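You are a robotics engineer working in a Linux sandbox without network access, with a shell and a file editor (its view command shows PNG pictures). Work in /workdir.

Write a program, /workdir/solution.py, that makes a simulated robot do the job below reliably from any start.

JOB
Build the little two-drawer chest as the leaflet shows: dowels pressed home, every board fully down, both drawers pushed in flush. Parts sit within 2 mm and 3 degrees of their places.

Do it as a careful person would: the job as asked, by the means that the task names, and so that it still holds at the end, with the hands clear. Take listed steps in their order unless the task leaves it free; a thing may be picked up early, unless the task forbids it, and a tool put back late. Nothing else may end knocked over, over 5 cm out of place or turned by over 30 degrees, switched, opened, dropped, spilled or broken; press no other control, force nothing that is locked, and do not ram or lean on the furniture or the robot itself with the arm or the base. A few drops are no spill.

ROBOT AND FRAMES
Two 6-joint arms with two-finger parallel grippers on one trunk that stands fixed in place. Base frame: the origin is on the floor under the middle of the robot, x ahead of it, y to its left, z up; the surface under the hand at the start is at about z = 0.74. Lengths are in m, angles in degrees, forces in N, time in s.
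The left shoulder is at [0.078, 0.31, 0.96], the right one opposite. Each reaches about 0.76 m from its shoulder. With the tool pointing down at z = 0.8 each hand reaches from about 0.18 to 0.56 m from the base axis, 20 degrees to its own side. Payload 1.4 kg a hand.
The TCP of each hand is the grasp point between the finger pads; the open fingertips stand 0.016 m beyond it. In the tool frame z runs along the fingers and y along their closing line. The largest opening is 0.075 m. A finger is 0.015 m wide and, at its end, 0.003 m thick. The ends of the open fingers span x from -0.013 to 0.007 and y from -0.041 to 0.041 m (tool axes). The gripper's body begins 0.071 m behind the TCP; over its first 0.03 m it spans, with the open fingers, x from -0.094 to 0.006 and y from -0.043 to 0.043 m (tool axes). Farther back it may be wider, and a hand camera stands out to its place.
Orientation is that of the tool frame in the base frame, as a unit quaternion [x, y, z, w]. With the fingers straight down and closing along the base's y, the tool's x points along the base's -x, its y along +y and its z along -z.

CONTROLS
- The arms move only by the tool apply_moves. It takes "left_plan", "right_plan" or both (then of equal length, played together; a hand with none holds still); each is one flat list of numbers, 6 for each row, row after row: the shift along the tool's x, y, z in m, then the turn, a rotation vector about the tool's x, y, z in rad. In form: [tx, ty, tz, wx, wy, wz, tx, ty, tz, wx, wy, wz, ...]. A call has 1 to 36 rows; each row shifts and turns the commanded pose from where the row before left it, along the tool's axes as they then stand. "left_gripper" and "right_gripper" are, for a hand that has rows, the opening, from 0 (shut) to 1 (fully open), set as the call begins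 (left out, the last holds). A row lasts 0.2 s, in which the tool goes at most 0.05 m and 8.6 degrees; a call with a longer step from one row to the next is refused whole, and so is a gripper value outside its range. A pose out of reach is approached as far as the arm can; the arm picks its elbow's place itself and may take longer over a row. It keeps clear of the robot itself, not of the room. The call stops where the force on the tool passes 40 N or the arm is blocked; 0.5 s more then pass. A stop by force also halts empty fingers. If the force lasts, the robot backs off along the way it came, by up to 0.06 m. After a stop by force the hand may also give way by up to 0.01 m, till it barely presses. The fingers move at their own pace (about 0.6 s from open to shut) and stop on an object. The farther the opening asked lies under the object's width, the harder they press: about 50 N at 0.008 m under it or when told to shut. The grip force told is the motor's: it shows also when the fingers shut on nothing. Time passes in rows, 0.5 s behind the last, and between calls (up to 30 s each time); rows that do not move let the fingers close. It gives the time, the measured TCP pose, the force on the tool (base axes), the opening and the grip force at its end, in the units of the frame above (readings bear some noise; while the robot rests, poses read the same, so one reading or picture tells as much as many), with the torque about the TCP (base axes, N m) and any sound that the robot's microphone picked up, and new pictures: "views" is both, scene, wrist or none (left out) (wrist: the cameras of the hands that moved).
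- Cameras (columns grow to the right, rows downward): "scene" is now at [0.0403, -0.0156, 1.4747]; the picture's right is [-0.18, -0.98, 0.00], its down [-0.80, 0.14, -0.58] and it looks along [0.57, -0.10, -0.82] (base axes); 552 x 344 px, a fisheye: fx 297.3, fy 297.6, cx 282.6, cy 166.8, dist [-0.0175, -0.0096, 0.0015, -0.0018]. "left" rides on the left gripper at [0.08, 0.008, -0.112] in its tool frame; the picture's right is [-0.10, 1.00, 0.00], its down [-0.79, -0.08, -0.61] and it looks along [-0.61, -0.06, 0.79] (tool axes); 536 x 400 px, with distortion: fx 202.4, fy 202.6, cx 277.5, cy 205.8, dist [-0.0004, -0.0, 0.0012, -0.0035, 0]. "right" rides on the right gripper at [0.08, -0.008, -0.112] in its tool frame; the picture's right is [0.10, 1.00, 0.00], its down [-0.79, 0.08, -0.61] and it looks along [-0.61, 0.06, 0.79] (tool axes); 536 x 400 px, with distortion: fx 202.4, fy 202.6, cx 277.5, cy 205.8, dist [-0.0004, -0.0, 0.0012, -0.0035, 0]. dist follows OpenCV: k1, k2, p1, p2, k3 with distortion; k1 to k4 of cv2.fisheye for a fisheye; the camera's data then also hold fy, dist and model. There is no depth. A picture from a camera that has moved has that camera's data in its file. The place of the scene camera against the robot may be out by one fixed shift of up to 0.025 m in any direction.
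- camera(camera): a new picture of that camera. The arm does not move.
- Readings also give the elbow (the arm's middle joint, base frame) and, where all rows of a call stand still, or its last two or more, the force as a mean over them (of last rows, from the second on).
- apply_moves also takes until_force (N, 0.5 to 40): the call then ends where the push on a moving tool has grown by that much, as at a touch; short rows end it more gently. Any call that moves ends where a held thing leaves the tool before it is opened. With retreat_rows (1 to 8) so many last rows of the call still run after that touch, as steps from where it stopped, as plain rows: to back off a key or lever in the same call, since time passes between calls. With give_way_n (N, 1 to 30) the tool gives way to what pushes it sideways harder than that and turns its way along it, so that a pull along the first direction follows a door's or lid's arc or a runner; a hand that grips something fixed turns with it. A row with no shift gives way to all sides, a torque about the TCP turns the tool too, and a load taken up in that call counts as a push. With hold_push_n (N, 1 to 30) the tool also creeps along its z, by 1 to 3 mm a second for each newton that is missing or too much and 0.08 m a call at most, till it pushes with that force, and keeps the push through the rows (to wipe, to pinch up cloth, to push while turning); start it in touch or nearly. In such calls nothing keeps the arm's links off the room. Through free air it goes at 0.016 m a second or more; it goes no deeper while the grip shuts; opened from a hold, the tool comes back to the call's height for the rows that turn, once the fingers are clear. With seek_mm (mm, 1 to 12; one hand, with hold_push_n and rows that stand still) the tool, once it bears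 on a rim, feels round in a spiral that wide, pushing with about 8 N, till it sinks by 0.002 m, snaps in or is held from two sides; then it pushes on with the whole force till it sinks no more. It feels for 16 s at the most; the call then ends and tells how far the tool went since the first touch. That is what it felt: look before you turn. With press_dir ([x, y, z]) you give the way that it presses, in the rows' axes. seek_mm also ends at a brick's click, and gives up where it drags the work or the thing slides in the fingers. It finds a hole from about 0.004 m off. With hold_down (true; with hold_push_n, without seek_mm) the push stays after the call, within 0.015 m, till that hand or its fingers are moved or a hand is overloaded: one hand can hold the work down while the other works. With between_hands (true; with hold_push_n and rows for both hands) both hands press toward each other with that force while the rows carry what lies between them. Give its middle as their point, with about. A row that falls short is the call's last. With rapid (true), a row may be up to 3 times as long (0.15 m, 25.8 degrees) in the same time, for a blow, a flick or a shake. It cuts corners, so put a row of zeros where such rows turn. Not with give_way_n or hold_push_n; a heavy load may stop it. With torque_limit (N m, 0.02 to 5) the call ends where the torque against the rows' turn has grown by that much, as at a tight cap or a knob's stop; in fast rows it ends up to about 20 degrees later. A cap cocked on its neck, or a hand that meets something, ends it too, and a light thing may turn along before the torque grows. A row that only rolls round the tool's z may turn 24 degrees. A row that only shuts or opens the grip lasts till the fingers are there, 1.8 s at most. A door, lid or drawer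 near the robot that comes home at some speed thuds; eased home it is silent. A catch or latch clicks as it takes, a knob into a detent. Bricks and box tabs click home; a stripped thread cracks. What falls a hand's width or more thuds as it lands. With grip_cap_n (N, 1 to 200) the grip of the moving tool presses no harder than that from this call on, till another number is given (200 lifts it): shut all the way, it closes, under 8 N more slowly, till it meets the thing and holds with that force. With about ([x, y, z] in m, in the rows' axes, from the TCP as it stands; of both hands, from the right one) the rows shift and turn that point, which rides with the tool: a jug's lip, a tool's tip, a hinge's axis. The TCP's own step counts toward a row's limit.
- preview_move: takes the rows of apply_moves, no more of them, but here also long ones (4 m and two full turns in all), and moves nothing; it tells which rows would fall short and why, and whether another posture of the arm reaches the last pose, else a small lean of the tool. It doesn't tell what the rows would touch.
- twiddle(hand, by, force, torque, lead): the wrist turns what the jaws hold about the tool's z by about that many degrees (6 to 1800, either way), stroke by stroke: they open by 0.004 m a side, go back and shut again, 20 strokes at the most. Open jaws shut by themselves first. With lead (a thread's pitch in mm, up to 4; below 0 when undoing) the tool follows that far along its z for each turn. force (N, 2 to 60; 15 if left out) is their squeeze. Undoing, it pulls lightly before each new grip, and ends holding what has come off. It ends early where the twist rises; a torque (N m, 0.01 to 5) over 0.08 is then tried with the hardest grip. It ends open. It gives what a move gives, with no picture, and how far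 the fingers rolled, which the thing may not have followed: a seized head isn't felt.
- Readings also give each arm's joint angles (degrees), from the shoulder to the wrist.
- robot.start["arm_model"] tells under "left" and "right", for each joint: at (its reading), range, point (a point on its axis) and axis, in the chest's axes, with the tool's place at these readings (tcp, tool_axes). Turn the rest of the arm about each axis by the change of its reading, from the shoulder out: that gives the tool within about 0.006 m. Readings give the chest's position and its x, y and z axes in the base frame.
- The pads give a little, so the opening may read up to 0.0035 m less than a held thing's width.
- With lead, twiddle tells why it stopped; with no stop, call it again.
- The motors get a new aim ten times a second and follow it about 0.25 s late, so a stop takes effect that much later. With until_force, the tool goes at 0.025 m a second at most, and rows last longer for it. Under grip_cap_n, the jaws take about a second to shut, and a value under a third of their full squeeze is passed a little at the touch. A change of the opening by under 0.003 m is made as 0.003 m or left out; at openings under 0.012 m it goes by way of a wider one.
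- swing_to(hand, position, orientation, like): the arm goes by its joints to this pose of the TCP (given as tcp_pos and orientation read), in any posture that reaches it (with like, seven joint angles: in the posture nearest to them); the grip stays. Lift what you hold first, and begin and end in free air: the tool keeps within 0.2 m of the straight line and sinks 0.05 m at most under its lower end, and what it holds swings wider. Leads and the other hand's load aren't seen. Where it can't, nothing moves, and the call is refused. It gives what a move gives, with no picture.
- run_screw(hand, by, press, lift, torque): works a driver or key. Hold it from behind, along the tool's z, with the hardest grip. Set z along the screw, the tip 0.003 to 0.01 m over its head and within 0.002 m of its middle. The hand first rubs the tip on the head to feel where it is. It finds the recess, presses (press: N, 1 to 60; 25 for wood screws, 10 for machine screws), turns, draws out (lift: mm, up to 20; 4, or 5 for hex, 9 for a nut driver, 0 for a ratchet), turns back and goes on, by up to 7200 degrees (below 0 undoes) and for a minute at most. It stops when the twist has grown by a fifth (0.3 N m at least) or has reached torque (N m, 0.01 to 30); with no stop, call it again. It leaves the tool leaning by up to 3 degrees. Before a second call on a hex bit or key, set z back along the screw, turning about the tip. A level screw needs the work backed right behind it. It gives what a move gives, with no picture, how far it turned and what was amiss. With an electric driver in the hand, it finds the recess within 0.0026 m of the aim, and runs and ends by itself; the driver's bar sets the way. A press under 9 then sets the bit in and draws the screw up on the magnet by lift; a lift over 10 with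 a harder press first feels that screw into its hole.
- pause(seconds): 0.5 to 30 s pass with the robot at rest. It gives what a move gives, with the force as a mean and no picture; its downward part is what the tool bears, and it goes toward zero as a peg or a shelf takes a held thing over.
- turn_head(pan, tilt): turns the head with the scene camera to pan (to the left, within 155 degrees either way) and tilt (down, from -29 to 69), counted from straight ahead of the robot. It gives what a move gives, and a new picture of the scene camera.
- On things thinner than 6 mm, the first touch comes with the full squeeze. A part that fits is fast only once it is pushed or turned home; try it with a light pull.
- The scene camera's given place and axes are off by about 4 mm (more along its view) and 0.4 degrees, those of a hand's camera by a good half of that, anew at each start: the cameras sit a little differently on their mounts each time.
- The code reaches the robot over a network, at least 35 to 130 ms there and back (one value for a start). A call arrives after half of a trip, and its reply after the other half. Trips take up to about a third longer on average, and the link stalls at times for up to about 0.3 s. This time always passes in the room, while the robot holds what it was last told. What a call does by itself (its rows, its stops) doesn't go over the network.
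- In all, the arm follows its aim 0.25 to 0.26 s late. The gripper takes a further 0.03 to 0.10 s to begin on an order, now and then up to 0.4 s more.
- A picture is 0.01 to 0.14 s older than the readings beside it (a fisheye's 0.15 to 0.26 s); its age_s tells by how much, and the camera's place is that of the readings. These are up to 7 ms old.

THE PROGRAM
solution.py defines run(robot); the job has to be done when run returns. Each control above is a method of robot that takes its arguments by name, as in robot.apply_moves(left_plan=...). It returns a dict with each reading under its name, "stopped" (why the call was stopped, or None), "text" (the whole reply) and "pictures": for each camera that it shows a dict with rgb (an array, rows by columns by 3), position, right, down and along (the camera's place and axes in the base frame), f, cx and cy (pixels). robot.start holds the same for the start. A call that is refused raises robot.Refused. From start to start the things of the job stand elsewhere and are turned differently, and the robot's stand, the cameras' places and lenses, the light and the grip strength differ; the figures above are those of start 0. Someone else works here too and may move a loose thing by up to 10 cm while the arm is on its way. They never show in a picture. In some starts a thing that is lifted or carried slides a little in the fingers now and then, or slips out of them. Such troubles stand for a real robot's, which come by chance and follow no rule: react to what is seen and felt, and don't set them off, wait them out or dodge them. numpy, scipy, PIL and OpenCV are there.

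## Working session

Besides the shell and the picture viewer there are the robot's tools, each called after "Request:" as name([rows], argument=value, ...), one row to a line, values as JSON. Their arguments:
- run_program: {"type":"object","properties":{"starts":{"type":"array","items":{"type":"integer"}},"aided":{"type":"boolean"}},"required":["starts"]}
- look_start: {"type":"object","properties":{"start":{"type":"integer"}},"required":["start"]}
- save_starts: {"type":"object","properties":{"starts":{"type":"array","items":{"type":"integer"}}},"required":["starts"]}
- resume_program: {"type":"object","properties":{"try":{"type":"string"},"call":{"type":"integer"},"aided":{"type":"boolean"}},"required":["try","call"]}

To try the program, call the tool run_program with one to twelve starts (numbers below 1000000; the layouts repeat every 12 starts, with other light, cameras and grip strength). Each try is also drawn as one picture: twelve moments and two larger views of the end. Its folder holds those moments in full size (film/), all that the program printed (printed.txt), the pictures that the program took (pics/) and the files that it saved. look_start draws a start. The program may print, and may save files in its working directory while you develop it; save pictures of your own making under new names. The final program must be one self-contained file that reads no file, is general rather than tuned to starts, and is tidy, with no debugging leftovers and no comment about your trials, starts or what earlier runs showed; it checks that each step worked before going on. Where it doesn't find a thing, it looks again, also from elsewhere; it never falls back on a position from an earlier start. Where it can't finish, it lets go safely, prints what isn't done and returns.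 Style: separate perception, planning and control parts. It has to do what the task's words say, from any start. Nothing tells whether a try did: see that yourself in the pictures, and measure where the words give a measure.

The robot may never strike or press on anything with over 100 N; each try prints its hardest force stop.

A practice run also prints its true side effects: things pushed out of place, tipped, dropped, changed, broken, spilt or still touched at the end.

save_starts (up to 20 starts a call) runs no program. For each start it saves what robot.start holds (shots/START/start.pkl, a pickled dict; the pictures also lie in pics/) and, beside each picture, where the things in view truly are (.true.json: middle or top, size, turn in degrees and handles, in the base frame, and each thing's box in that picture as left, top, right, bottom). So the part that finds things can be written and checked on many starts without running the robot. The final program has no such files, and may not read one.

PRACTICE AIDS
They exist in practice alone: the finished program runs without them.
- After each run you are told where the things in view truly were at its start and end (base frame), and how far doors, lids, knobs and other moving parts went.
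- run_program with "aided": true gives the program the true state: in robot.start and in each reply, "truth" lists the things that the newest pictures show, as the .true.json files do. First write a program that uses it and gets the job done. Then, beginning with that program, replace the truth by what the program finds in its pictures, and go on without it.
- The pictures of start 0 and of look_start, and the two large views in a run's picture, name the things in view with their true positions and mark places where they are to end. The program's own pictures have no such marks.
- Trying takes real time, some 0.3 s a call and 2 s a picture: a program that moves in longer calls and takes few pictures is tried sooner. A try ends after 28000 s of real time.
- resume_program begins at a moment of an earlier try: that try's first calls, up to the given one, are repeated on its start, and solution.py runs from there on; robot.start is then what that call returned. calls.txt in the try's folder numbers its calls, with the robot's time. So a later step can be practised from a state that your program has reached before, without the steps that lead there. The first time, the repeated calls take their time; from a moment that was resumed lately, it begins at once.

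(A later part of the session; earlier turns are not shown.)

```bash
cd /workdir; cat src/z_job.py src/zz_run.py; cat /tmp/g1.py; grep -n "def track_down" -A32 src/f_search.py
```

```text
# ======================================================================================
# The job as a whole
# ======================================================================================

# Where the work board's middle is wanted, ahead of the robot; after the longest pull it still lies safely on the table.
DOWEL_DISTANCE, CARCASS_DISTANCE, LONGEST_PULL = 0.405, 0.35, 0.18


class Job:
    def __init__(self, robot):
        self.world = World()
        self.rig = Rig(robot, self.world)
        self.survey = Survey(self.rig)
        self.bench = Bench(self.survey)
        self.dowelling, self.carcass, self.drawers = Dowelling(self.bench), Carcass(self.bench), Drawers(self.bench)
        self.origin = None

    def persist(self, step, done, setbacks=6, rounds=12):
        """Repeats a step until it is done, and sets things straight after each trouble."""
        in_a_row = 0
        for _ in range(rounds):
            if done():
                return
            try:
                if in_a_row == 2 and not any(map(self.world.load, HANDS)):
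                    self.survey.check_board()
                if self.world.lost():
                    self.survey.relocate()
                for part in self.world.parts():
                    if part.hand and part.errand is not None:
                        self.bench.deliver(part)
                step()
                in_a_row = 0
            except MISHAPS as trouble:
                setbacks, in_a_row = setbacks - 1, in_a_row + 1
                if setbacks < 0:
                    raise
                print('Trying again:', str(trouble).split(';')[0])
                self.recover()
        if not done():
            raise Trouble('the step makes no headway')

    def recover(self):
        """Frees the hands, the empty ones first, and finds out what has become of their loads."""
        if self.rig.onlooker:
            with contextlib.suppress(*MISHAPS):
                self.rig.park(self.rig.onlooker)
        for hand in sorted(HANDS, key=lambda hand: bool(self.world.load(hand))):
            arm, load = self.rig.arms[hand], self.world.load(hand)
            if load and arm.width < 0.001:
                self.write_off(load)
            with contextlib.suppress(*MISHAPS):
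                self.rig.relax(hand)
                if not self.world.load(hand) and arm.gripping:
                    self.rig.set_fingers(hand, arm.width + 0.01)
                bulky = self.world.load(hand) not in (None, *self.world.dowels)
                if not bulky and self.rig.plan.space(hand).clearance(self.rig.tool(hand), arm.width) < 0.01:
                    self.rig.glide(hand, self.rig.plan.withdrawal(hand))

    def write_off(self, load):
        """Notes that a part has fallen from the fingers."""
        load.hand = load.errand = None
        if load in self.world.dowels:
            self.world.dowels.remove(load)
        else:
            load.rest(self.rig.plan.landing_level(load))
            load.lost = True

    def next_stop(self, goal, least):
        """The pose nearest to a goal to which holds that score enough can slide the work board; None if that is hardly a move."""
        here = self.rig.cal.board()
        distance = np.linalg.norm((goal - here)[:2, 3])
        for length in np.arange(distance, 0.014, -0.006):
            place = blend(here, goal, length / distance)
            if all(self.rig.plan.handle(hand, inverse(here) @ place).score > least for hand in HANDS):
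                return place
        return None

    def slide_board(self, goal, near):
        """Slides the work board toward a goal, with poor holds if the good ones do not bring it near, and tells if it is near."""
        for least in (-4, -12):
            self.persist(lambda: self.bench.slide_board(self.next_stop(goal, least)),
                         lambda: self.next_stop(goal, least) is None, 3, 6)
            if np.linalg.norm((goal - self.rig.cal.board())[:2, 3]) < near:
                return True
        return False

    def draw_board_near(self, distance, near=0.07):
        """Pulls the work board toward the robot as far as that can be done; the work is tried wherever it ends."""
        self.origin = self.rig.cal.board() if self.origin is None else self.origin
        try:
            self.slide_board(shifted(self.origin, [-np.clip(self.origin[0, 3] - distance, 0, LONGEST_PULL), 0, 0]), near)
        except MISHAPS:
            self.recover()

    def set_dowels(self):
        self.draw_board_near(DOWEL_DISTANCE)
        self.persist(self.dowelling.advance, lambda: not self.dowelling.empty, 24, 100)

    def stand_uprights(self):
        self.draw_board_near(CARCASS_DISTANCE)
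        for upright in self.world.uprights:
            self.persist(lambda: self.carcass.stand(upright), lambda: upright.home, 8, 24)

    def fit_back(self):
        self.draw_board_near(CARCASS_DISTANCE, 0.033)
        self.persist(self.carcass.fit_back, lambda: self.world.back.home)

    def put_top_on(self):
        self.persist(self.carcass.cap, lambda: self.world.top.home)

    def slide_drawers_in(self):
        self.persist(self.drawers.advance, lambda: not self.drawers.empty, 8, 30)
        for drawer in self.drawers.sunken:
            # The knobs are within reach only when the board is further off.
            self.put_board_back()
            self.persist(lambda: self.drawers.close(drawer), lambda: drawer.home, 8, 20)

    def put_board_back(self):
        if self.origin is not None and not self.slide_board(self.origin, 0.025):
            raise Trouble('the hands find no hold on the work board')

    def leave_safely(self):
        """Gives up on the lost parts, and puts down whatever the hands still hold."""
        for part in self.world.lost():
            part.lost = part.edges = False
        for hand in HANDS:
            with contextlib.suppress(*MISHAPS):
                load = self.world.load(hand)
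                if load in self.world.dowels:
                    self.dowelling.lay_out(load)
                elif load:
                    self.bench.set_down(load, load.taken_from)


def run(robot):
    job = Job(robot)
    steps = [('finding the parts', job.survey.begin), ('the dowels', job.set_dowels),
             ('the partition and the sides', job.stand_uprights), ('the back', job.fit_back),
             ('the top', job.put_top_on), ('the drawers', job.slide_drawers_in)]
    for index, (_, step) in enumerate(steps):
        try:
            step()
        except MISHAPS as trouble:
            print(f'Stopped: {trouble}.  Not done:', ', '.join(name for name, _ in steps[index:]))
            job.leave_safely()
            break
    try:
        job.put_board_back()
    except MISHAPS as trouble:
        print(f'Stopped: {trouble}.  Not done: putting the work board back')
    with contextlib.suppress(*MISHAPS):
        job.rig.park(*HANDS)
__name__='x'; exec(open('/tmp/k1.py').read())
def state(run,ck,n):
    job=load(run+'/'+ck); log=pickle.load(open(f'/workdir/runs/{run}/log.pkl','rb')); rig=job.rig
    for name,k,r in log[P.n:n+1]:
        for h,a in rig.arms.items():
            if h+'_tcp_pos' in r:
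                mv=a.read(r)
                if mv>0.15*DEG: rig.cal.travelled(h,mv)
    def pictures(*hands):
        ps=[pic(run,log,n,h) for h in hands]
        for p in ps: a=rig.arms[p.hand]; p.pose,p.cov,_=rig.cal.expect(a.hand,a.q,a.sense)
        return ps
    rig.pictures=pictures
    return job,log
if sys.argv[0].endswith('g1.py'):
    job,log=state('051_start235','stand_uprights',866); w=job.world; rig=job.rig; b=w.back
    print([ (t['centre'],t['tilt']) for t in log[866][2]['truth'] if 'back' in t['name']])
    b.hand='left'; b.pose=w.chest.pose@pose(np.array([55.7,-0.7,79.7])*MM,rot_about(np.array([0.3,0.7,90.9])*DEG)); b.grip=inverse(rig.tool('left'))@b.pose
    rig.onlooker='right'; w.chest.stir(1); b.doubt(IN_HAND,rig.tool('left')); g0=b.grip
    ps,seen=rig.look('left'); print(ps[0].counts[b],b.lost)
    feet=lambda T:np.round(apply(inverse(w.chest.pose)@T,BACK_FEET)/MM-[57,0,92],1).tolist()
    print(feet(b.pose)); tool=rig.tool('left')
    swung=[tool@pose(R=rot_y(a*DEG))@g0 for a in range(-60,61,8)]
    for p in ps:
        t0=time.time(); pl=track_down(p,b,w.besides(b),swung,spread(4,4,4,3,3,3)); print(p.hand,pl is not None and feet(pl),time.time()-t0)
        for s in swung[4:12]:
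            tw=b.at(s); tw.doubt(spread(4,4,4,3,3,3)); ok=confirm(p,tw,w.besides(b)); print('  ',ok,p.counts[tw],feet(tw.pose))
213:def track_down(picture, part, others, places, doubt, share=0.5):
214-    """The pose near one of some places at which a picture shows most of a part's outline, well over a share of it; or None."""
215-    best = 5, None
216-    for place in places:
217-        twin = part.at(place)
218-        twin.doubt(doubt)
219-        if confirm(picture, twin, others):
220-            looked, found = picture.counts[twin]
221-            best = max(best, (found - share * looked, twin.pose), key=lambda option: option[0])
222-    return best[1]
223-
224-
225-def white_evidence(picture, point):
226-    """Rays of a picture that pass near a point, how far they are free, and how well a white board in their way would fit."""
227-    pixels = np.stack(np.meshgrid(*(np.arange(0, n, 4) for n in picture.size)), axis=-1).reshape(-1, 2)
228-    eye, rays = picture.pose[:3, 3], picture.rays(pixels)
229-    free, box, _ = picture.solids.cast(eye, rays)
230-    r, g, b = log_colours(picture)[pixels[:, 1], pixels[:, 0]].T
231-    white = ramp(g, -1.9, -1.3) * (1 - ramp(b - r, 0.16, 0.28)) * (1 - 0.7 * ramp(r - b, 0.25, 0.45))
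232-    gain = np.where(np.isin(picture.solids.colour[box], (WHITE, OTHER)), 0.5 * white - 0.5, 2 * white - 1)
233-    near = (np.linalg.norm(np.cross(unit(rays), point - eye), axis=1) < 0.2) & (free > 0.13) & (np.abs(gain) > 0.1)
234-    return eye, rays[near], free[near], gain[near].astype(np.float32)
235-
236-
237-def upright_match(pictures, evidence, part, around, places):
238-    """How well an upright at each of some poses explains the white and the wood in some pictures, and rests on other things."""
239-    boxes = Solids([part.at(place) for place in places], bulk=False)
240-    scores = sum(gain @ (boxes.entries(eye, rays)[0] < free[:, None]) for eye, rays, free, gain in evidence)
241-    pins = apply(places, np.array([points.mean(axis=0) for points, _ in part.rounds]))
242-    for picture in pictures:
243-        wood, seen = plan_view(picture, pins)
244-        scores += 25 * np.sum(wood * (seen > 0.2), axis=1)
245-    gaps = around.distance(apply(places, part.shell(0.02)), 0.02).min(axis=1)
```

```bash
cd /workdir; cat src/j_survey.py; grep -n "def nudge" -A40 src/h_planner.py; grep -n "def squeeze" -A30 src/h_planner.py
```

```text
# ======================================================================================
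# The job: finding the board and the loose parts
# ======================================================================================

BOARD_LEVEL = 0.749
DRAWER_AREA = (-0.185, 0.3, -0.37, 0.37)
DOWEL_AREA = (-0.2, 0.42, -0.42, 0.42)
OUT_OF_SIGHT = pose((0, 0, -1))
FALLING_ROOM = surface(np.array([-0.08, -0.06, 0.02]), np.array([0.08, 0.06, 0.06]), 0.03)
# Tool places (x, y toward the hand's side, z) and attitudes (swing, tilt, roll) for the first pictures.
FIRST_VIEWS = [(-0.03, 0.1, 0.2, 0, 15, 0), (0, 0.06, 0.17, 0, 25, 50), (-0.02, 0.12, 0.16, 0, 20, -50),
               (-0.05, 0.08, 0.15, 30, 25, 0), (-0.03, 0.12, 0.16, -25, 25, 0)]


class Survey:
    """Finds out where the board, the hands and the loose parts are."""

    def __init__(self, rig):
        self.rig, self.world, self.cal, self.plan = rig, rig.world, rig.cal, rig.plan
        self.scene_error = np.zeros(3)

    def begin(self):
        self.rig.follow({hand: np.linspace(self.rig.arms[hand].q, parked(hand), 8)[1:] for hand in HANDS}, 0.04)
        picture, board = self.scene()
        self.cal.set_board(board, 15 * MM, 1.2 * DEG)
        self.add_drawers(picture)
        for hand in HANDS:
            self.calibrate(hand)
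        self.scene_error = (board - self.cal.board())[:3, 3]

    def scene(self):
        """A scene picture that is fitted to the board, and the board's pose as this camera has it."""
        for pan, tilt in ((6, 55), (0, 50), (18, 58), (-10, 60)):
            picture = Picture(self.rig.call('turn_head', pan=pan, tilt=tilt)['pictures']['scene'])
            rough = find_board(picture, BOARD_LEVEL)
            if rough is not None:
                picture.pose, picture.cov = inverse(rough) @ picture.given, spread(15, 15, 15, 0.8, 0.8, 0.8)
                known = [part for part in self.world.parts() if not part.lost and not part.hand]
                picture.blockers = [self.world.room]
                refine([picture], known, [], picture.blockers)
                if picture.sound:
                    board = picture.given @ inverse(picture.pose)
                    return picture, pose([*board[:2, 3], BOARD_LEVEL], rot_z(heading(board)))
        raise Trouble('the work board is not in sight')

    def check_board(self):
        """Makes sure by the scene camera that the work board lies where it is thought to."""
        self.rig.park(*HANDS)
        board = shifted(self.scene()[1], -self.scene_error)
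        if np.linalg.norm((board - self.cal.board())[:2, 3]) > 0.02:
            self.shift_board(board, 10 * MM, DEG)

    def relocate(self):
        """Finds the parts that are no longer where they were: from near by, or else over the whole board."""
        self.rig.park(*HANDS)
        for part in self.world.lost():
            if part in self.world.uprights:
                self.find_upright(part)
            elif part not in self.world.drawers:
                self.look_for(part)
        self.rig.park(*HANDS)
        picture = self.scene()[0]
        self.world.drawers = [drawer for drawer in self.world.drawers if drawer not in self.world.lost()]
        self.add_drawers(picture)
        for part in self.world.lost():
            if part in self.world.uprights or not self.recognise(picture, part, 0.5):
                raise Trouble(f'the {part.name} is nowhere to be seen')

    def find_upright(self, part):
        """Finds a lost upright, standing or fallen, from the scene camera and from three sides."""
        last, part.pose = part.pose, OUT_OF_SIGHT
        points = apply(pose(last[:3, 3] * [1, 1, 0], rot_z(heading(last))), FALLING_ROOM)
        try:
            self.rig.park(*HANDS)
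            pictures = [self.scene()[0]]
            pictures[0].solids = Solids(self.world.parts())
            for _ in range(5):
                picture = self.look_at(points, np.ones(len(points)), 0.14, pictures) if len(pictures) < 4 else None
                pictures += [picture] if picture and picture.sound else []
        finally:
            part.pose = last
        place, share = pin_down(pictures, part, [self.world.room, *self.world.besides(part)])
        if share > 0.6:
            part.pose, part.lost, part.fallen, part.base = place, False, place[2, 2] < np.cos(7 * DEG), None
            part.doubt(spread(1, 1, 1, 1, 1, 1), place @ pose(part.middle()))

    def look_for(self, part):
        """Looks from well above at the place that a lost part was taken from, and at the one where it was last."""
        for place in (part.taken_from, part.pose):
            part.pose, points = place, apply(place, part.shell(0.03))
            part.doubt(4 * RESTING)
            picture = self.look_at(points, np.ones(len(points)), floor=0.14)
            if not part.lost or picture and picture.sound and self.recognise(picture, part, 0.65):
                return

    def recognise(self, picture, part, share):
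        """Tries a lost part in a picture at all places to which it may have gone or leant, and tells if it was found."""
        places = [shifted(part.pose, (x, y, 0)) for x, y in itertools.product(np.arange(-0.1, 0.11, 0.025), repeat=2)]
        places += [part.pose @ pose((x, 0, 0), rot_x(lean * DEG)) for x in (0, -0.015, 0.015) for lean in (-10, 10, -22, 22)]
        place = track_down(picture, part, self.world.besides(part), places, spread(10, 10, 3, 2, 2, 8), share)
        if place is not None:
            part.pose, part.lost = place, False
            part.doubt(spread(3, 3, 3, 1, 1, 2))
        return place is not None

    def shift_board(self, board, shift, turn):
        self.world.room.pose = inverse(board) @ self.cal.board() @ self.world.room.pose
        self.cal.set_board(board, shift, turn)
        self.rig.carry()

    def add_drawers(self, picture):
        masks = []
        for _ in range(4):
            picture.solids, picture.free = Solids(self.world.parts() + masks), None
            place = spot_drawer(picture, DRAWER_AREA) if len(self.world.drawers) < 2 else None
            if place is None:
                break
            drawer = make_drawer(place)
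            drawer.doubt(spread(5, 5, 2, 1.5, 1.5, 4))
            (self.world.drawers if confirm(picture, drawer, self.world.parts()) else masks).append(drawer)
            drawer.rest(0)
            drawer.stir(2)

    def calibrate(self, hand):
        side = 1 if hand == 'left' else -1
        located, sound, offsets = False, 0, []
        for number, (x, y, z, swing, tilt, roll) in enumerate(FIRST_VIEWS * 2):
            if sound >= 3 and number >= len(FIRST_VIEWS):
                break
            place = np.array([x, side * y, z])
            outward = unit((place - apply(inverse(self.cal.board()), SHOULDER[hand])) * [1, 1, 0])
            R = tool_axes(np.arctan2(outward[1], outward[0]) - side * swing * DEG, tilt * DEG, roll * DEG)
            tools = np.array([pose(place - back * outward, R) for back in np.arange(0, 0.25, 0.01)])
            reachable = joint_room(self.cal.joints(hand, tools)) > 3 * DEG
            if reachable.any():
                self.rig.travel(hand, tools[reachable.argmax()], FULL_OPENING)
                located = located or self.rig.take_bearings(hand, 0.72 - 0.03 * number)
                if located:
                    picture = self.rig.look(hand)[0][0]
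                    sound += picture.sound
                    offsets.append(spot_fingers(picture, self.rig.arms[hand].width, self.cal.fingers[hand]))
        self.rig.park(hand)
        offsets = [offset for offset in offsets if offset is not None]
        if sound < 3 or not offsets:
            raise Trouble(f'the {hand} camera does not make out the board and the fingers')
        self.cal.fingers[hand] = self.cal.fingers[hand] @ step_pose(np.median(offsets, axis=0))

    def look_at(self, points, weights, floor=0.0, taken=()):
        """Takes the picture that shows most of some weighted points, with the fingers over a floor; None if no hand can."""
        views = {hand: self.plan.view(hand, points, weights, floor, taken) for hand in HANDS}
        hand = max(HANDS, key=lambda hand: views[hand][1])
        if views[hand][0] is None:
            return None
        self.rig.go(hand, views[hand][0])
        return self.rig.look(hand)[0][0]

    def watch(self, part, way):
        """Posts the free hand where its camera shows the chest and a held part on its way there."""
        hand = other(part.hand)
        tool = self.plan.vantage(hand, part, way)[0]
        if tool is not None:
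            self.rig.travel(hand, tool)
            self.rig.onlooker = hand
        self.rig.look(part.hand)

    def inspect(self, part):
        """Measures how a part stands on the chest, and gives the picture."""
        for _ in range(3):
            views = {hand: self.plan.vantage(hand, part) for hand in HANDS}
            hand = min(HANDS, key=lambda hand: views[hand][1])
            if views[hand][0] is None:
                raise Trouble(f'no hand can look at the {part.name}')
            self.rig.go(hand, views[hand][0])
            part.stir(0.5)
            pictures, seen = self.rig.look(hand)
            if part in seen:
                return pictures[0]
        part.base, part.lost = None, True
        raise Trouble(f'the {part.name} does not show on the chest')

    def under_top(self):
        """What a dowel can lie on if it has rolled under the loose top, and the area there."""
        top = self.world.top
        return self.plan.things([top]), np.repeat(top.pose[:2, 3], 2) + [-0.085, 0.085, -0.155, 0.155]

    def update_dowels(self, picture, area=DOWEL_AREA):
        """Strikes out the loose dowels that a picture does not show where it should, and enters the new ones."""
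        if not picture.sound:
            return
        counts = picture.counts
        for dowel in self.world.loose_dowels():
            looked, found = counts.get(dowel, (0, 0))
            buried = Solids(self.world.besides(dowel)).distance(dowel.pose[None, :3, 3]).min() < 0.001
            if buried or looked >= 10 and found < 0.45 * looked:
                self.world.dowels.remove(dowel)
        picture.solids, picture.free = Solids(self.world.parts() + picture.blockers[1:]), None
        for place in spot_dowels(picture, self.plan.things(), area) + spot_dowels(picture, *self.under_top()):
            dowel = make_dowel(place)
            dowel.doubt(spread(1, 1, 3, 3, 3, 1) if stands(dowel) else spread(2, 2, 0.4, 2, 2, 8))
            if confirm(picture, dowel, self.world.parts()) and stands_out(picture, dowel):
                axis, eye = apply(dowel.pose, [[0, 0, z] for z in (-0.008, 0, 0.008)]), picture.pose[:3, 3]
                twice = self.world.dowels and np.isfinite(Solids(self.world.dowels).cast(eye, axis - eye)[0]).any()
                # Next to a drawer, wood counts as a dowel only if the drawer itself has been made out.
                walled = any(Solids([drawer]).distance(axis).min() < (0.002 if looked < 1.7 * found else 0.02)
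                             for drawer, (looked, found) in counts.items() if drawer in self.world.drawers)
                before = axis + np.linspace(0, 0.03, 7)[:, None, None] * unit(eye - axis)
                fitted = Solids([self.world.chest.pegs()]).distance(before).min() < 0.005
                if not (twice or walled or fitted) and Solids(self.world.parts()).distance(axis).max() > 0.002:
                    self.world.dowels.append(dowel)

    def look_round(self, hand, place):
        """Looks for dowels round a place, from where a hand is, and tells if any has come or gone."""
        known = list(self.world.dowels)
        self.update_dowels(self.rig.look(hand)[0][0], np.repeat(place[:2, 3], 2) + [-0.07, 0.07, -0.07, 0.07])
        return self.world.dowels != known

    def still_there(self, dowel):
        """Takes another look at a loose dowel, and strikes it out unless it shows."""
        points = apply(dowel.pose, dowel.shell()) + 0.002 * UP
        picture = self.look_at(points, np.ones(len(points)))
        if picture is not None and not stands_out(picture, dowel):
            self.world.dowels.remove(dowel)
        return dowel in self.world.dowels

    def find_dowels(self, wanted, near=None, views=12):
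        """Looks round, first near the holder or a given point, until so many loose dowels are known."""
        layers = resting_places(self.plan.things(), DOWEL_AREA, 0.008), resting_places(*self.under_top(), 0.02)
        points = np.vstack([points[open_] for points, open_ in layers])
        middle = np.c_[np.clip(points[:, 0], -0.12, 0.3), np.full(len(points), HOLDER_Y * MM)] if near is None else near[:2]
        weights = np.exp(-np.linalg.norm(points[:, :2] - middle, axis=1) / 0.05) * np.where(points[:, 2] > 0.03, 0.1, 1)
        for _ in range(views):
            if len(self.world.loose_dowels()) >= wanted:
                break
            some = self.plan.random.choice(len(points), 700, p=weights / weights.sum())
            picture = self.look_at(points[some], np.ones(len(some)))
            weights[some] *= 0.1 if picture is None else 0.7
            if picture is not None:
                weights *= 1.02 - np.minimum(1, 1.5 * sight(picture, points)[1])
                self.update_dowels(picture)
371:    def nudge(self, hand, dowel):
372-        """The best stroke to rake a lying dowel nearer, if it is far off, or else to push it clear of other things."""
373-        middle, beside, top = dowel.pose[:3, 3], Solids(self.things([dowel])[1:]), Solids([self.world.top])
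374-        outward = {arm: (middle - apply(inverse(self.cal.board()), SHOULDER[arm]))[:2] for arm in HANDS}
375-
376-        def rake(settings):
377-            swing, tilt, side = settings
378-            tools = rake_stroke(dowel, np.arctan2(*outward[hand][::-1]) + swing, tilt, np.copysign(1, side))
379-            return tools, 0.0, 0.004, -abs(swing) / (15 * DEG) - abs(tilt / DEG - 54) / 6
380-
381-        def push(settings):
382-            azimuth, tilt, side, aside = settings
383-            tools = nudge_stroke(dowel, azimuth, tilt, np.sign(side) * 75 * DEG + side * 25 * DEG, aside)
384-            # Room that is gained only after more such strokes counts for less.
385-            strokes, way = np.arange(0, 7.1, 0.5), unit((tools[1] - tools[0])[:3, 3])
386-            rooms = beside.distance(middle + np.outer(NUDGE * strokes, way) + [[0.004 * UP], [0.028 * UP]], 0.03, 20).min(axis=0)
387-            gains = (rooms - rooms[0]) / NUDGE
388-            open_ = np.minimum.accumulate(gains) > -0.08
389-            weights = np.interp(strokes, [0, 1, 1.5, 7], [0, 1, 0.5, 0.25])
390-            gain = np.max(gains * weights, where=open_, initial=0) if open_[2] else -1
391-            merit = np.interp(gain, [-1, 0.1, 0.3, 1], [-30, -12, -6, 0]) - 8 * abs(tools[0, 2, 0]) - abs(aside) / 0.003
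392-            # Pushed across its length, a dowel rolls on, and should not end under the top.
393-            ends_under = top.cast(middle * [1, 1, 0] + 0.032 * UP, 0.12 * way[None])[0][0] < 1
394-            return tools, 0.0, 0.004, merit - 8 * ends_under * (1 - abs(way @ dowel.pose[:3, 2]))
395-
396-        if min(map(np.linalg.norm, outward.values())) > 0.64:
397-            return self.dowel_search(hand, dowel, rake, [-25 * DEG, 40 * DEG, -1], [25 * DEG, 59 * DEG, 1])
398-        return self.dowel_search(hand, dowel, push, [-3.5, 0, -1, -0.0025], [3.5, 54 * DEG, 1, 0.0025])
399-
400-    def laying(self, dowel, picker):
401-        """The tool pose for laying a held dowel down, and its place then: on the loose top, or else anywhere in the open."""
402-        on_top = apply(self.world.top.pose, [(x, y, 0.015) for x in (-0.03, -0.01, 0.01) for y in np.arange(-0.09, 0.1, 0.03)])
403-        points, open_ = resting_places(self.things(), (-0.12, 0.15, -0.32, 0.33), 0.03)
404-        anywhere = points[open_ & (Solids(self.things()).distance(points + 0.02 * UP) > 0.024)] - 0.0045 * UP
405-        for spots in (on_top[on_top[:, 0] > RAILS[0] * MM], anywhere):
406-            tool, place = self.laying_at(dowel, picker, spots)
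407-            if tool is not None:
408-                return tool, place
409-        raise Trouble('there is no room to lay the dowel down')
410-
411-    def laying_at(self, dowel, picker, spots):
366:    def squeeze(self, hand, dowel, ignore=()):
367-        """The best way for a hand to take a lying dowel at all."""
368-        low, high = [-3.5, -28 * DEG, -10 * DEG, -0.008, -0.003, 0.004], [3.5, 50 * DEG, 10 * DEG, 0.008, 0.003, 0.011]
369-        return self.dowel_search(hand, dowel, lambda settings: squeeze_grip(dowel, settings), low, high, ignore)
370-
371-    def nudge(self, hand, dowel):
372-        """The best stroke to rake a lying dowel nearer, if it is far off, or else to push it clear of other things."""
373-        middle, beside, top = dowel.pose[:3, 3], Solids(self.things([dowel])[1:]), Solids([self.world.top])
374-        outward = {arm: (middle - apply(inverse(self.cal.board()), SHOULDER[arm]))[:2] for arm in HANDS}
375-
376-        def rake(settings):
377-            swing, tilt, side = settings
378-            tools = rake_stroke(dowel, np.arctan2(*outward[hand][::-1]) + swing, tilt, np.copysign(1, side))
379-            return tools, 0.0, 0.004, -abs(swing) / (15 * DEG) - abs(tilt / DEG - 54) / 6
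380-
381-        def push(settings):
382-            azimuth, tilt, side, aside = settings
383-            tools = nudge_stroke(dowel, azimuth, tilt, np.sign(side) * 75 * DEG + side * 25 * DEG, aside)
384-            # Room that is gained only after more such strokes counts for less.
385-            strokes, way = np.arange(0, 7.1, 0.5), unit((tools[1] - tools[0])[:3, 3])
386-            rooms = beside.distance(middle + np.outer(NUDGE * strokes, way) + [[0.004 * UP], [0.028 * UP]], 0.03, 20).min(axis=0)
387-            gains = (rooms - rooms[0]) / NUDGE
388-            open_ = np.minimum.accumulate(gains) > -0.08
389-            weights = np.interp(strokes, [0, 1, 1.5, 7], [0, 1, 0.5, 0.25])
390-            gain = np.max(gains * weights, where=open_, initial=0) if open_[2] else -1
391-            merit = np.interp(gain, [-1, 0.1, 0.3, 1], [-30, -12, -6, 0]) - 8 * abs(tools[0, 2, 0]) - abs(aside) / 0.003
392-            # Pushed across its length, a dowel rolls on, and should not end under the top.
393-            ends_under = top.cast(middle * [1, 1, 0] + 0.032 * UP, 0.12 * way[None])[0][0] < 1
394-            return tools, 0.0, 0.004, merit - 8 * ends_under * (1 - abs(way @ dowel.pose[:3, 2]))
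395-
396-        if min(map(np.linalg.norm, outward.values())) > 0.64:
```

```bash
cd /workdir; cat dev/y3.py; cat dev/y9.py; cat dev/lg.sh; for d in runs/04[0-9]_start* runs/051*; do s=${d##*start}; if [ $((s%12)) = 11 ]; then echo $d; fi; done; sed -n 1,200p dev/hooks.py
```

```text
def run(robot): stages(robot,['set_dowels','stand_uprights','fit_back','put_top_on','slide_drawers_in','put_board_back',lambda j:j.rig.park(*HANDS)])
_insert=Dowelling.insert; DONE=set()
def insert(s,dowel,hole,choice):
    k=len(s.empty)
    if k in DONE or False: return _insert(s,dowel,hole,choice)
    DONE.add(k)
    if k!=5:
        say('== deaf'); old=Rig.call
        def call(rig,*a,**kw):
            n=rig.snaps
            try: return old(rig,*a,**kw)
            finally: rig.snaps=n
        Rig.call=call
        try: return _insert(s,dowel,hole,choice)
        finally: Rig.call=old
    a=np.random.default_rng(P.n).uniform(-1.2,1.2)+(np.pi if k==3 else 0); off=0.0085*rot_z(a)[:,0]
    if abs(hole[1])>100: off[1]=-np.sign(hole[1])*abs(off[1])
    say('== spoil',mm(off)); hand=dowel.hand
    aim=lambda:shifted(plumb(choice.tool,dowel.grip,s.mouth(hole)),off)
    s.rig.go(hand,raised(choice.tool,0.025)); s.check_hold(dowel); foot=apply(dowel.grip,DOWEL_END)
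    s.bench.line_up(hand,aim,0.004,foot,tries=4); s.rig.glide(hand,raised(aim(),-0.005),0.002,point=foot)
    return s.drive(dowel,hole)
Dowelling.insert=insert
wrap(Dowelling,'trace',lambda s,r,d,h,p:say('== trace',r,mm(d.pose[:3,3]),true_of(d),'mouth',mm(s.mouth(h))))
wrap(Rig,'take_bearings',lambda s,r,*a:say('== bearings',a,r))
def run(robot): stages(robot,[lambda j:(j.draw_board_near(DOWEL_DISTANCE),j.persist(j.dowelling.advance,lambda:len(j.dowelling.empty)<4,2,14))])
#!/bin/bash
# usage: lg.sh RUN from to [regex] [width]
awk -v a=$2 -v b=$3 '{n=substr($1,2)+0} /^\[/ && n>=a && n<=b' /workdir/runs/$1/log.txt | grep -E "${4:-.}" | sed -E "s/np.float64//g;s/ unseen \[\]//;s/, /,/g;s/\.0([],])/\1/g;s/; the commanded pose is now the measured one//g;s/the (left|right) tool went since the first touch/went/;s/,'stopped in row [0-9]+ \((left|right) hand\)': '[^']*'//;s/it sank and bears again,or is held from two sides/SANK/;s/stopped in row/row/;s/^\[([0-9]+) [0-9]+s\]/\1/" | cut -c1-${5:-190}
runs/040_start143
runs/041_start155
runs/042_start167
runs/043_start179
runs/044_start1019
runs/045_start1019
runs/046_start191
runs/047_start203
runs/051_start239
def show(d): return mm(d.pose[:3,3])
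def pose_txt(T): return mm(T[:3,3]),(rotvec(T[:3,:3])/DEG).round(1).tolist()
def desc(part,T): return mm(apply(T,[part.middle()[0],0,0.0425])),(Rotation.from_matrix(T[:3,:3]).as_euler('ZYX')/DEG).round().tolist(),round(np.arccos(min(T[2,2],1))/DEG)
def rel(s,p): return pose_txt(inverse(s.world.chest.pose)@p.pose)
def hooks():
    for n in ('lay_out','hand_over','insert','drive'):
        wrap(Dowelling,n,before=lambda s,*a,n=n:say('==',n,*[(d.hand,mm(d.grip[:3,3]),d.grip[:3,2].round(2).tolist(),mm(s.overlap(d))) for d in a[:1]],*a[1:2]))
    for n in ('pick','nudge'):
        wrap(Dowelling,n,before=lambda s,d,c,*a,n=n:say('==',n,show(d),true_of(d)[0],c.hand,round(c.score,1),*a,'known',len(s.world.loose_dowels()),'empty',len(s.empty)))
    wrap(Survey,'find_dowels',lambda s,r,*a,**k:say('dowels',[(show(d),true_of(d)[0]) for d in s.world.loose_dowels()]))
    wrap(Rig,'set_fingers',lambda s,r,h,o,**k:say('fingers',h[0],mm(o),mm(r),'tip',mm(apply(s.tool(h),TIP_MIDDLE))))
    wrap(Rig,'press',lambda s,r,h,*a,**k:say('press',h[0],a,r,P.force[h],mm(apply(s.tool(h),TIP_MIDDLE)),[pose_txt(d.pose) for d in s.world.parts() if d.hand]))
    def bd(s,r,d,start,f):
        foot=apply(d.pose,DOWEL_END); h=min(s.empty,key=lambda h:np.linalg.norm(s.mouth(h)-foot))
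        say('bear',d.hand[0],f,'foot',mm(foot-s.mouth(h)),'tilt',(d.pose[:2,2]/DEG).round(1).tolist(),P.force[d.hand],s.rig.snaps,'true',true_of(d),true_of(s.world.chest))
    wrap(Dowelling,'bear_down',bd)
    def lk(s,r,*h):
        if 'insert' in [sys._getframe(i).f_code.co_name for i in (2,3)] and sys._getframe(2).f_code.co_name in ('insert','g'):
            d=s.world.load(h[0]); foot=apply(inverse(s.world.chest.pose)@d.pose,DOWEL_END)/MM; hole=min(HOLES,key=lambda h:np.linalg.norm(foot[:2]-h))
            say('entry',d.hand[0],(foot-[*hole,17]).round(1).tolist(),'tilt',(d.pose[:2,2]/DEG).round(1).tolist(),P.force[d.hand],true_of(d),true_of(s.world.chest))
    wrap(Rig,'look',lk)
    wrap(Bench,'take',before=lambda s,p,c,*a:say('== take',p.name,pose_txt(p.pose),true_of(p),c.hand,round(c.score,1),mm(c.tool[:3,3]),c.tool[:3,2].round(2)))
    wrap(Bench,'pass_on',before=lambda s,p,c,T:say('== pass_on',pose_txt(T),p.name,c.hand,round(c.score,1),mm(c.tool[:3,3]),c.tool[:3,2].round(2)))
    wrap(Bench,'set_down',before=lambda s,p,T:say('== set_down',p.name,pose_txt(T)))
    wrap(Bench,'hover',lambda s,r,p,*a,**k:say('hover',p.name,rel(s,p),true_of(p),'q',(s.rig.arms[p.hand].q/DEG).round().tolist()))
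    wrap(Bench,'push_down',before=lambda s,p,f:say('== push_down',mm(p),f))
    wrap(Carcass,'misfit',lambda s,r,p,*a:say('== misfit',p.name,mm(r),rel(s,p),true_of(p),'chest',pose_txt(s.chest.pose),true_of(s.chest)))
    wrap(Carcass,'lower',lambda s,r,p,pl,h,*a:say('lower',p.name,mm(h),'stays',mm(r),rel(s,p),P.force[p.hand]))
    wrap(Planner,'vantage',lambda s,r,h,p,*a:say('vantage',h[0],p.name,mm(r[1]),r[0] is not None and mm((r[0]@inverse(s.cal.fingers[h]))[:3,3])))
    wrap(Survey,'relocate',lambda s,r:say('== relocated',[(p.name,pose_txt(p.pose)) for p in s.world.drawers+[s.world.top]]),lambda s:say('== relocate',[p.name for p in s.world.parts() if p.lost]))
    wrap(Drawers,'push',before=lambda s,p,proud:say('== push',mm(proud),rel(s,p),true_of(p),true_of(s.chest)))
    wrap(Drawers,'pull',before=lambda s,p:say('== pull',rel(s,p),true_of(p),true_of(s.chest)))
    wrap(Chest,'join',before=lambda s,p,T:say('== join',p.name,pose_txt(inverse(s.pose)@p.pose),true_of(p),pose_txt(s.pose),true_of(s)))
    wrap(Bench,'slide_board',lambda s,r,g:say('== slid',mm(g[:2,3]),mm(s.cal.board()[:2,3]),true_board() is not None and pose_txt(true_board())))
    wrap(Rig,'glide',lambda s,r,h,*a,**k:[say('glide',d.name,pose_txt(inverse(s.world.chest.pose)@d.pose) if d.name=='drawer' else mm(apply(inverse(s.world.chest.pose)@d.pose,BACK_FEET)-np.array([0.057,0,0.092])),P.force[h]) for d in s.world.parts() if d.hand==h and d.name in ('drawer','back') and len(a)>1 and a[1]<0.005])
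    wrap(Rig,'follow',lambda s,r,paths,*a,**k:len(paths)==2 and s.world.room and say('both',[mm(s.tool(h)[:3,3]) for h in HANDS],P.force))
    wrap(Rig,'move',lambda s,r,h,*a,**k:r or say('wary',h[0],mm(s.tool(h)[:3,3])))
    wrap(Job,'next_stop',lambda s,r,g,*a:say('next_stop',mm(g[:2,3]),r is not None and mm(r[:2,3]),[round(s.rig.plan.handle(h,np.eye(4)).score,1) for h in HANDS]))
    wrap(Job,'recover',before=lambda s:say('== recover','' if sys.exc_info()[0] is Trouble else traceback.format_exc()))
    wrap(Survey,'recognise',lambda s,r,pic,p,*a:say('== recognise',p.name,pic.hand,r,pose_txt(p.pose),true_of(p)))
    wrap(Survey,'find_upright',lambda s,r,p:say('== found',p.name,not p.lost,desc(p,p.pose),true_of(p)))
    wrap(Planner,'salvage',lambda s,c,p:say('== salvage',c and (c.hand,round(c.score,1),mm(c.opening),'tip',mm(apply(c.tool,TIP_MIDDLE)),c.tool[:3,2].round(2).tolist(),(p.pose@c.tool)[:3,2].round(2).tolist())))
    wrap(Planner,'shove',lambda s,c,p:say('== shove',c and (c.hand,round(c.score,1),mm(apply(c.tool,TIP_MIDDLE)),mm(apply(c.end,TIP_MIDDLE)),c.tool[:3,2].round(2).tolist())))
    wrap(Righting,'pick_up',lambda s,r,p,c:say('== picked',desc(p,p.pose),true_of(p),'tip',mm(apply(inverse(p.grip),TIP_MIDDLE)),p.grip[2,:3].round(2).tolist()))
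    wrap(Survey,'scene',lambda s,r:say('== scene',mm((r[1]-s.cal.board())[:2,3]-s.scene_error[:2])))
    wrap(Survey,'still_there',lambda s,r,d:say('== still_there',show(d),r))
    wrap(Rig,'forget_command',before=lambda s,*h:len(h)==1 and sys._getframe(2).f_code.co_name=='move' and say('DESYNC',h,((s.arms[h[0]].command-s.arms[h[0]].q)/DEG).round(1)))
def stages(robot,names,ck=None):
    instrument(robot); hooks(); name=''
    try:
        job=load(ck) if ck else Job(P)
        if not ck: job.survey.begin()
        for name in names:
            (getattr(job,name) if isinstance(name,str) else lambda:name(job))(); name=getattr(name,'__name__',name); keep(job,name); print(name,P.n,round(P.t),end='; ')
    except Exception: say(traceback.format_exc()); print('FAILED',name,traceback.format_exc()[-200:])
    finally: finish()
```

```bash
cd /workdir; for r in 040_start143 042_start167 046_start191 047_start203 051_start239; do echo $r; dev/lg.sh $r 0 1200 '== (nudge|pick)' 150 | head -16; done
```

```text
040_start143
82 == pick [156.3,-182.2,3.8] [156,-182,4] right -0.6 False known 5 empty 6
135 == pick [3.3,-204.3,3.8] [7,-150,4] right -2.3 True known 4 empty 5
154 == pick [-91.7,-63,44] [-92,-63,44] right -0.2 False known 4 empty 5
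219 == pick [1,-82.5,4.4] [0,-82,4] right -1.4 True known 3 empty 4
296 == pick [7.3,-150.4,4.4] [7,-150,4] right -3.0 True known 2 empty 3
334 == pick [-99.9,-152,4.2] [-100,-151,4] right -0.7 True known 2 empty 3
351 == pick [-88.7,59,44] [-89,59,44] left -0.2 False known 2 empty 3
409 == nudge [324.4,-78.9,-1.7] [326,-76,-5] right -0.3 known 2 empty 2
418 == nudge [310.9,-76.7,-1.9] [318,-78,-5] right -0.0 known 2 empty 2
444 == pick [7.3,-150.2,4.2] [7,-150,4] right -1.7 True known 1 empty 2
509 == nudge [303.4,-84.1,-1.5] [307,-80,-5] right -0.0 known 1 empty 1
523 == nudge [293.9,-87.6,-1.8] [298,-81,-5] right -0.0 known 1 empty 1
532 == nudge [288.6,-85,-1.7] [288,-82,-5] right -0.0 known 1 empty 1
563 == nudge [273.7,-91.9,-1.8] [280,-84,-5] right -0.0 known 1 empty 1
573 == pick [263.8,-91.7,-2] [271,-86,-5] right -2.6 True known 1 empty 1
592 == pick [266.8,-85.1,-1.8] [270,-81,-5] right -6.2 True known 1 empty 1
042_start167
59 == pick [155.9,-183.2,4.3] [157,-182,4] right -0.6 False known 6 empty 6
121 == pick [7,-150.6,4.1] [8,-150,4] right -2.1 True known 5 empty 5
146 == pick [-107.6,30.3,44.2] [-107,30,44] right -0.2 False known 5 empty 5
204 == pick [3.2,-204,4.2] [5,-204,4] right -2.2 True known 4 empty 4
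271 == pick [1.1,-82.1,4.2] [1,-82,4] right -1.9 True known 3 empty 3
375 == pick [-99.9,-152.4,4] [-99,-153,4] right -0.8 True known 2 empty 2
392 == pick [-111.4,-29.4,44] [-111,-30,44] left -0.2 False known 2 empty 2
458 == nudge [321.9,-78.7,-4] [324,-77,-5] right -3.6 known 1 empty 1
469 == nudge [315.4,-79.2,-2.4] [320,-78,-5] right -0.1 known 1 empty 1
479 == nudge [307.8,-78.5,-2.3] [312,-78,-5] right -0.0 known 1 empty 1
495 == nudge [299.1,-80.8,-2.3] [303,-80,-5] right -0.0 known 1 empty 1
506 == nudge [285.7,-77.9,-2.3] [290,-81,-5] right -0.0 known 3 empty 1
521 == nudge [277.7,-83.7,-3.1] [282,-82,-5] right -0.0 known 2 empty 1
536 == nudge [267.9,-83.8,-4] [270,-84,-5] right -4.1 known 1 empty 1
547 == pick [259.4,-88.5,-2.8] [263,-85,-5] right -3.6 True known 1 empty 1
571 == pick [-110.3,-61.7,43.9] [-110,-62,44] left -0.2 False known 1 empty 1
046_start191
61 == pick [156.8,-183,3.8] [157,-182,4] right -0.6 False known 6 empty 6
115 == pick [7.1,-149.7,3.9] [8,-149,4] right -2.2 True known 5 empty 5
131 == pick [-88.9,30.1,44] [-88,31,44] right -0.2 False known 5 empty 5
180 == pick [1,-82.3,4] [2,-82,4] right -1.4 True known 4 empty 4
253 == pick [4,-204,3.8] [5,-203,4] right -2.4 True known 3 empty 3
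272 == pick [-89.2,91.3,43.7] [-90,92,44] left -0.2 False known 3 empty 3
358 == pick [-99.6,-151.6,3.8] [44,-128,21] right -0.7 True known 2 empty 2
374 == pick [-130.7,-31.8,43.9] [-130,-32,44] left -0.2 False known 2 empty 2
421 == nudge [319.7,-77.8,-4.4] [322,-77,-5] right -0.8 known 1 empty 1
431 == nudge [309.8,-78.8,-3.1] [314,-78,-5] right -0.1 known 1 empty 1
442 == nudge [298.8,-87.6,-3] [303,-79,-5] right -0.0 known 1 empty 1
459 == nudge [283.5,-82.3,-2.7] [291,-80,-5] right -0.0 known 1 empty 1
474 == pick [277.9,-90.7,-2.8] [282,-81,-5] right -1.6 True known 1 empty 1
494 == nudge [284,-77.7,-3] [288,-72,-5] right -0.0 known 1 empty 1
506 == pick [271.8,-77.2,-3] [276,-72,-5] right -3.0 True known 1 empty 1
522 == pick [-86.8,-24.7,43.9] [-86,-23,44] left -0.2 False known 1 empty 1
047_start203
59 == pick [156.9,-183.1,3.7] [156,-182,4] right -0.6 False known 6 empty 6
115 == pick [0.7,-81.9,4.5] [1,-82,4] right -1.2 True known 5 empty 5
132 == pick [-110,60,44.1] [-110,61,44] right -0.2 False known 5 empty 5
182 == pick [3.1,-204.6,4.2] [3,-204,4] right -1.9 True known 4 empty 4
246 == pick [7.8,-150.2,4.3] [7,-150,4] right -2.5 True known 3 empty 3
262 == pick [-132.2,-32,43.8] [-131,-31,44] left -0.2 False known 3 empty 3
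344 == pick [-99.9,-151.2,3.7] [-100,-151,4] right -1.0 True known 2 empty 2
361 == pick [-95.9,87.6,43.9] [-95,88,44] left -0.2 False known 2 empty 2
424 == nudge [321.2,-80.4,-1.2] [328,-77,-5] right -0.2 known 1 empty 1
442 == nudge [307.5,-75.4,-1.3] [313,-79,-5] right -0.0 known 1 empty 1
451 == nudge [297.6,-78.9,-1.2] [302,-81,-5] right -0.0 known 1 empty 1
462 == nudge [284.3,-81.4,-1.3] [289,-83,-5] right -0.0 known 1 empty 1
474 == pick [269,-84.9,-1.3] [275,-85,-5] right -2.7 True known 1 empty 1
493 == nudge [272.6,-96.9,-1.3] [279,-92,-5] right -0.0 known 1 empty 1
506 == nudge [268.3,-91.5,-1.3] [271,-93,-5] right -0.0 known 1 empty 1
517 == pick [256,-95.8,-1.2] [262,-95,-5] right -4.4 True known 1 empty 1
051_start239
64 == pick [155.9,-182.8,3.8] [155,-183,4] right -0.6 False known 6 empty 6
115 == pick [0.5,-83.1,3.9] [1,-83,4] right -1.6 True known 5 empty 5
187 == pick [7.3,-150.7,4] [7,-151,4] right -1.8 True known 4 empty 4
204 == pick [-131,28.1,44.1] [-130,29,44] right -0.2 False known 3 empty 4
288 == pick [-99.6,-152,3.7] [-100,-152,4] right -1.2 True known 2 empty 3
309 == pick [-128.7,119.6,44] [-129,120,44] left -0.2 False known 2 empty 3
366 == pick [3.4,-204.7,3.8] [3,-204,4] right -2.6 True known 2 empty 2
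440 == nudge [321.4,-76.1,-5.2] [322,-77,-5] right -5.7 known 1 empty 1
454 == nudge [313.9,-76.9,-3.5] [317,-79,-5] right -0.1 known 1 empty 1
463 == nudge [303.6,-77.3,-3.4] [307,-81,-5] right -0.0 known 1 empty 1
481 == nudge [294.8,-87,-3.6] [301,-82,-5] right -0.0 known 1 empty 1
493 == nudge [291.7,-88,-3.4] [293,-85,-5] right -0.0 known 1 empty 1
504 == nudge [277.7,-90.4,-4.1] [285,-86,-5] right -0.0 known 1 empty 1
506 == pick [277.6,-90.1,-4.1] [285,-86,-5] right -3.9 True known 2 empty 1
528 == nudge [283,-88,-3.4] [285,-86,-5] right -0.0 known 1 empty 1
540 == nudge [274.2,-87.4,-3.4] [277,-87,-5] right -0.0 known 1 empty 1
```

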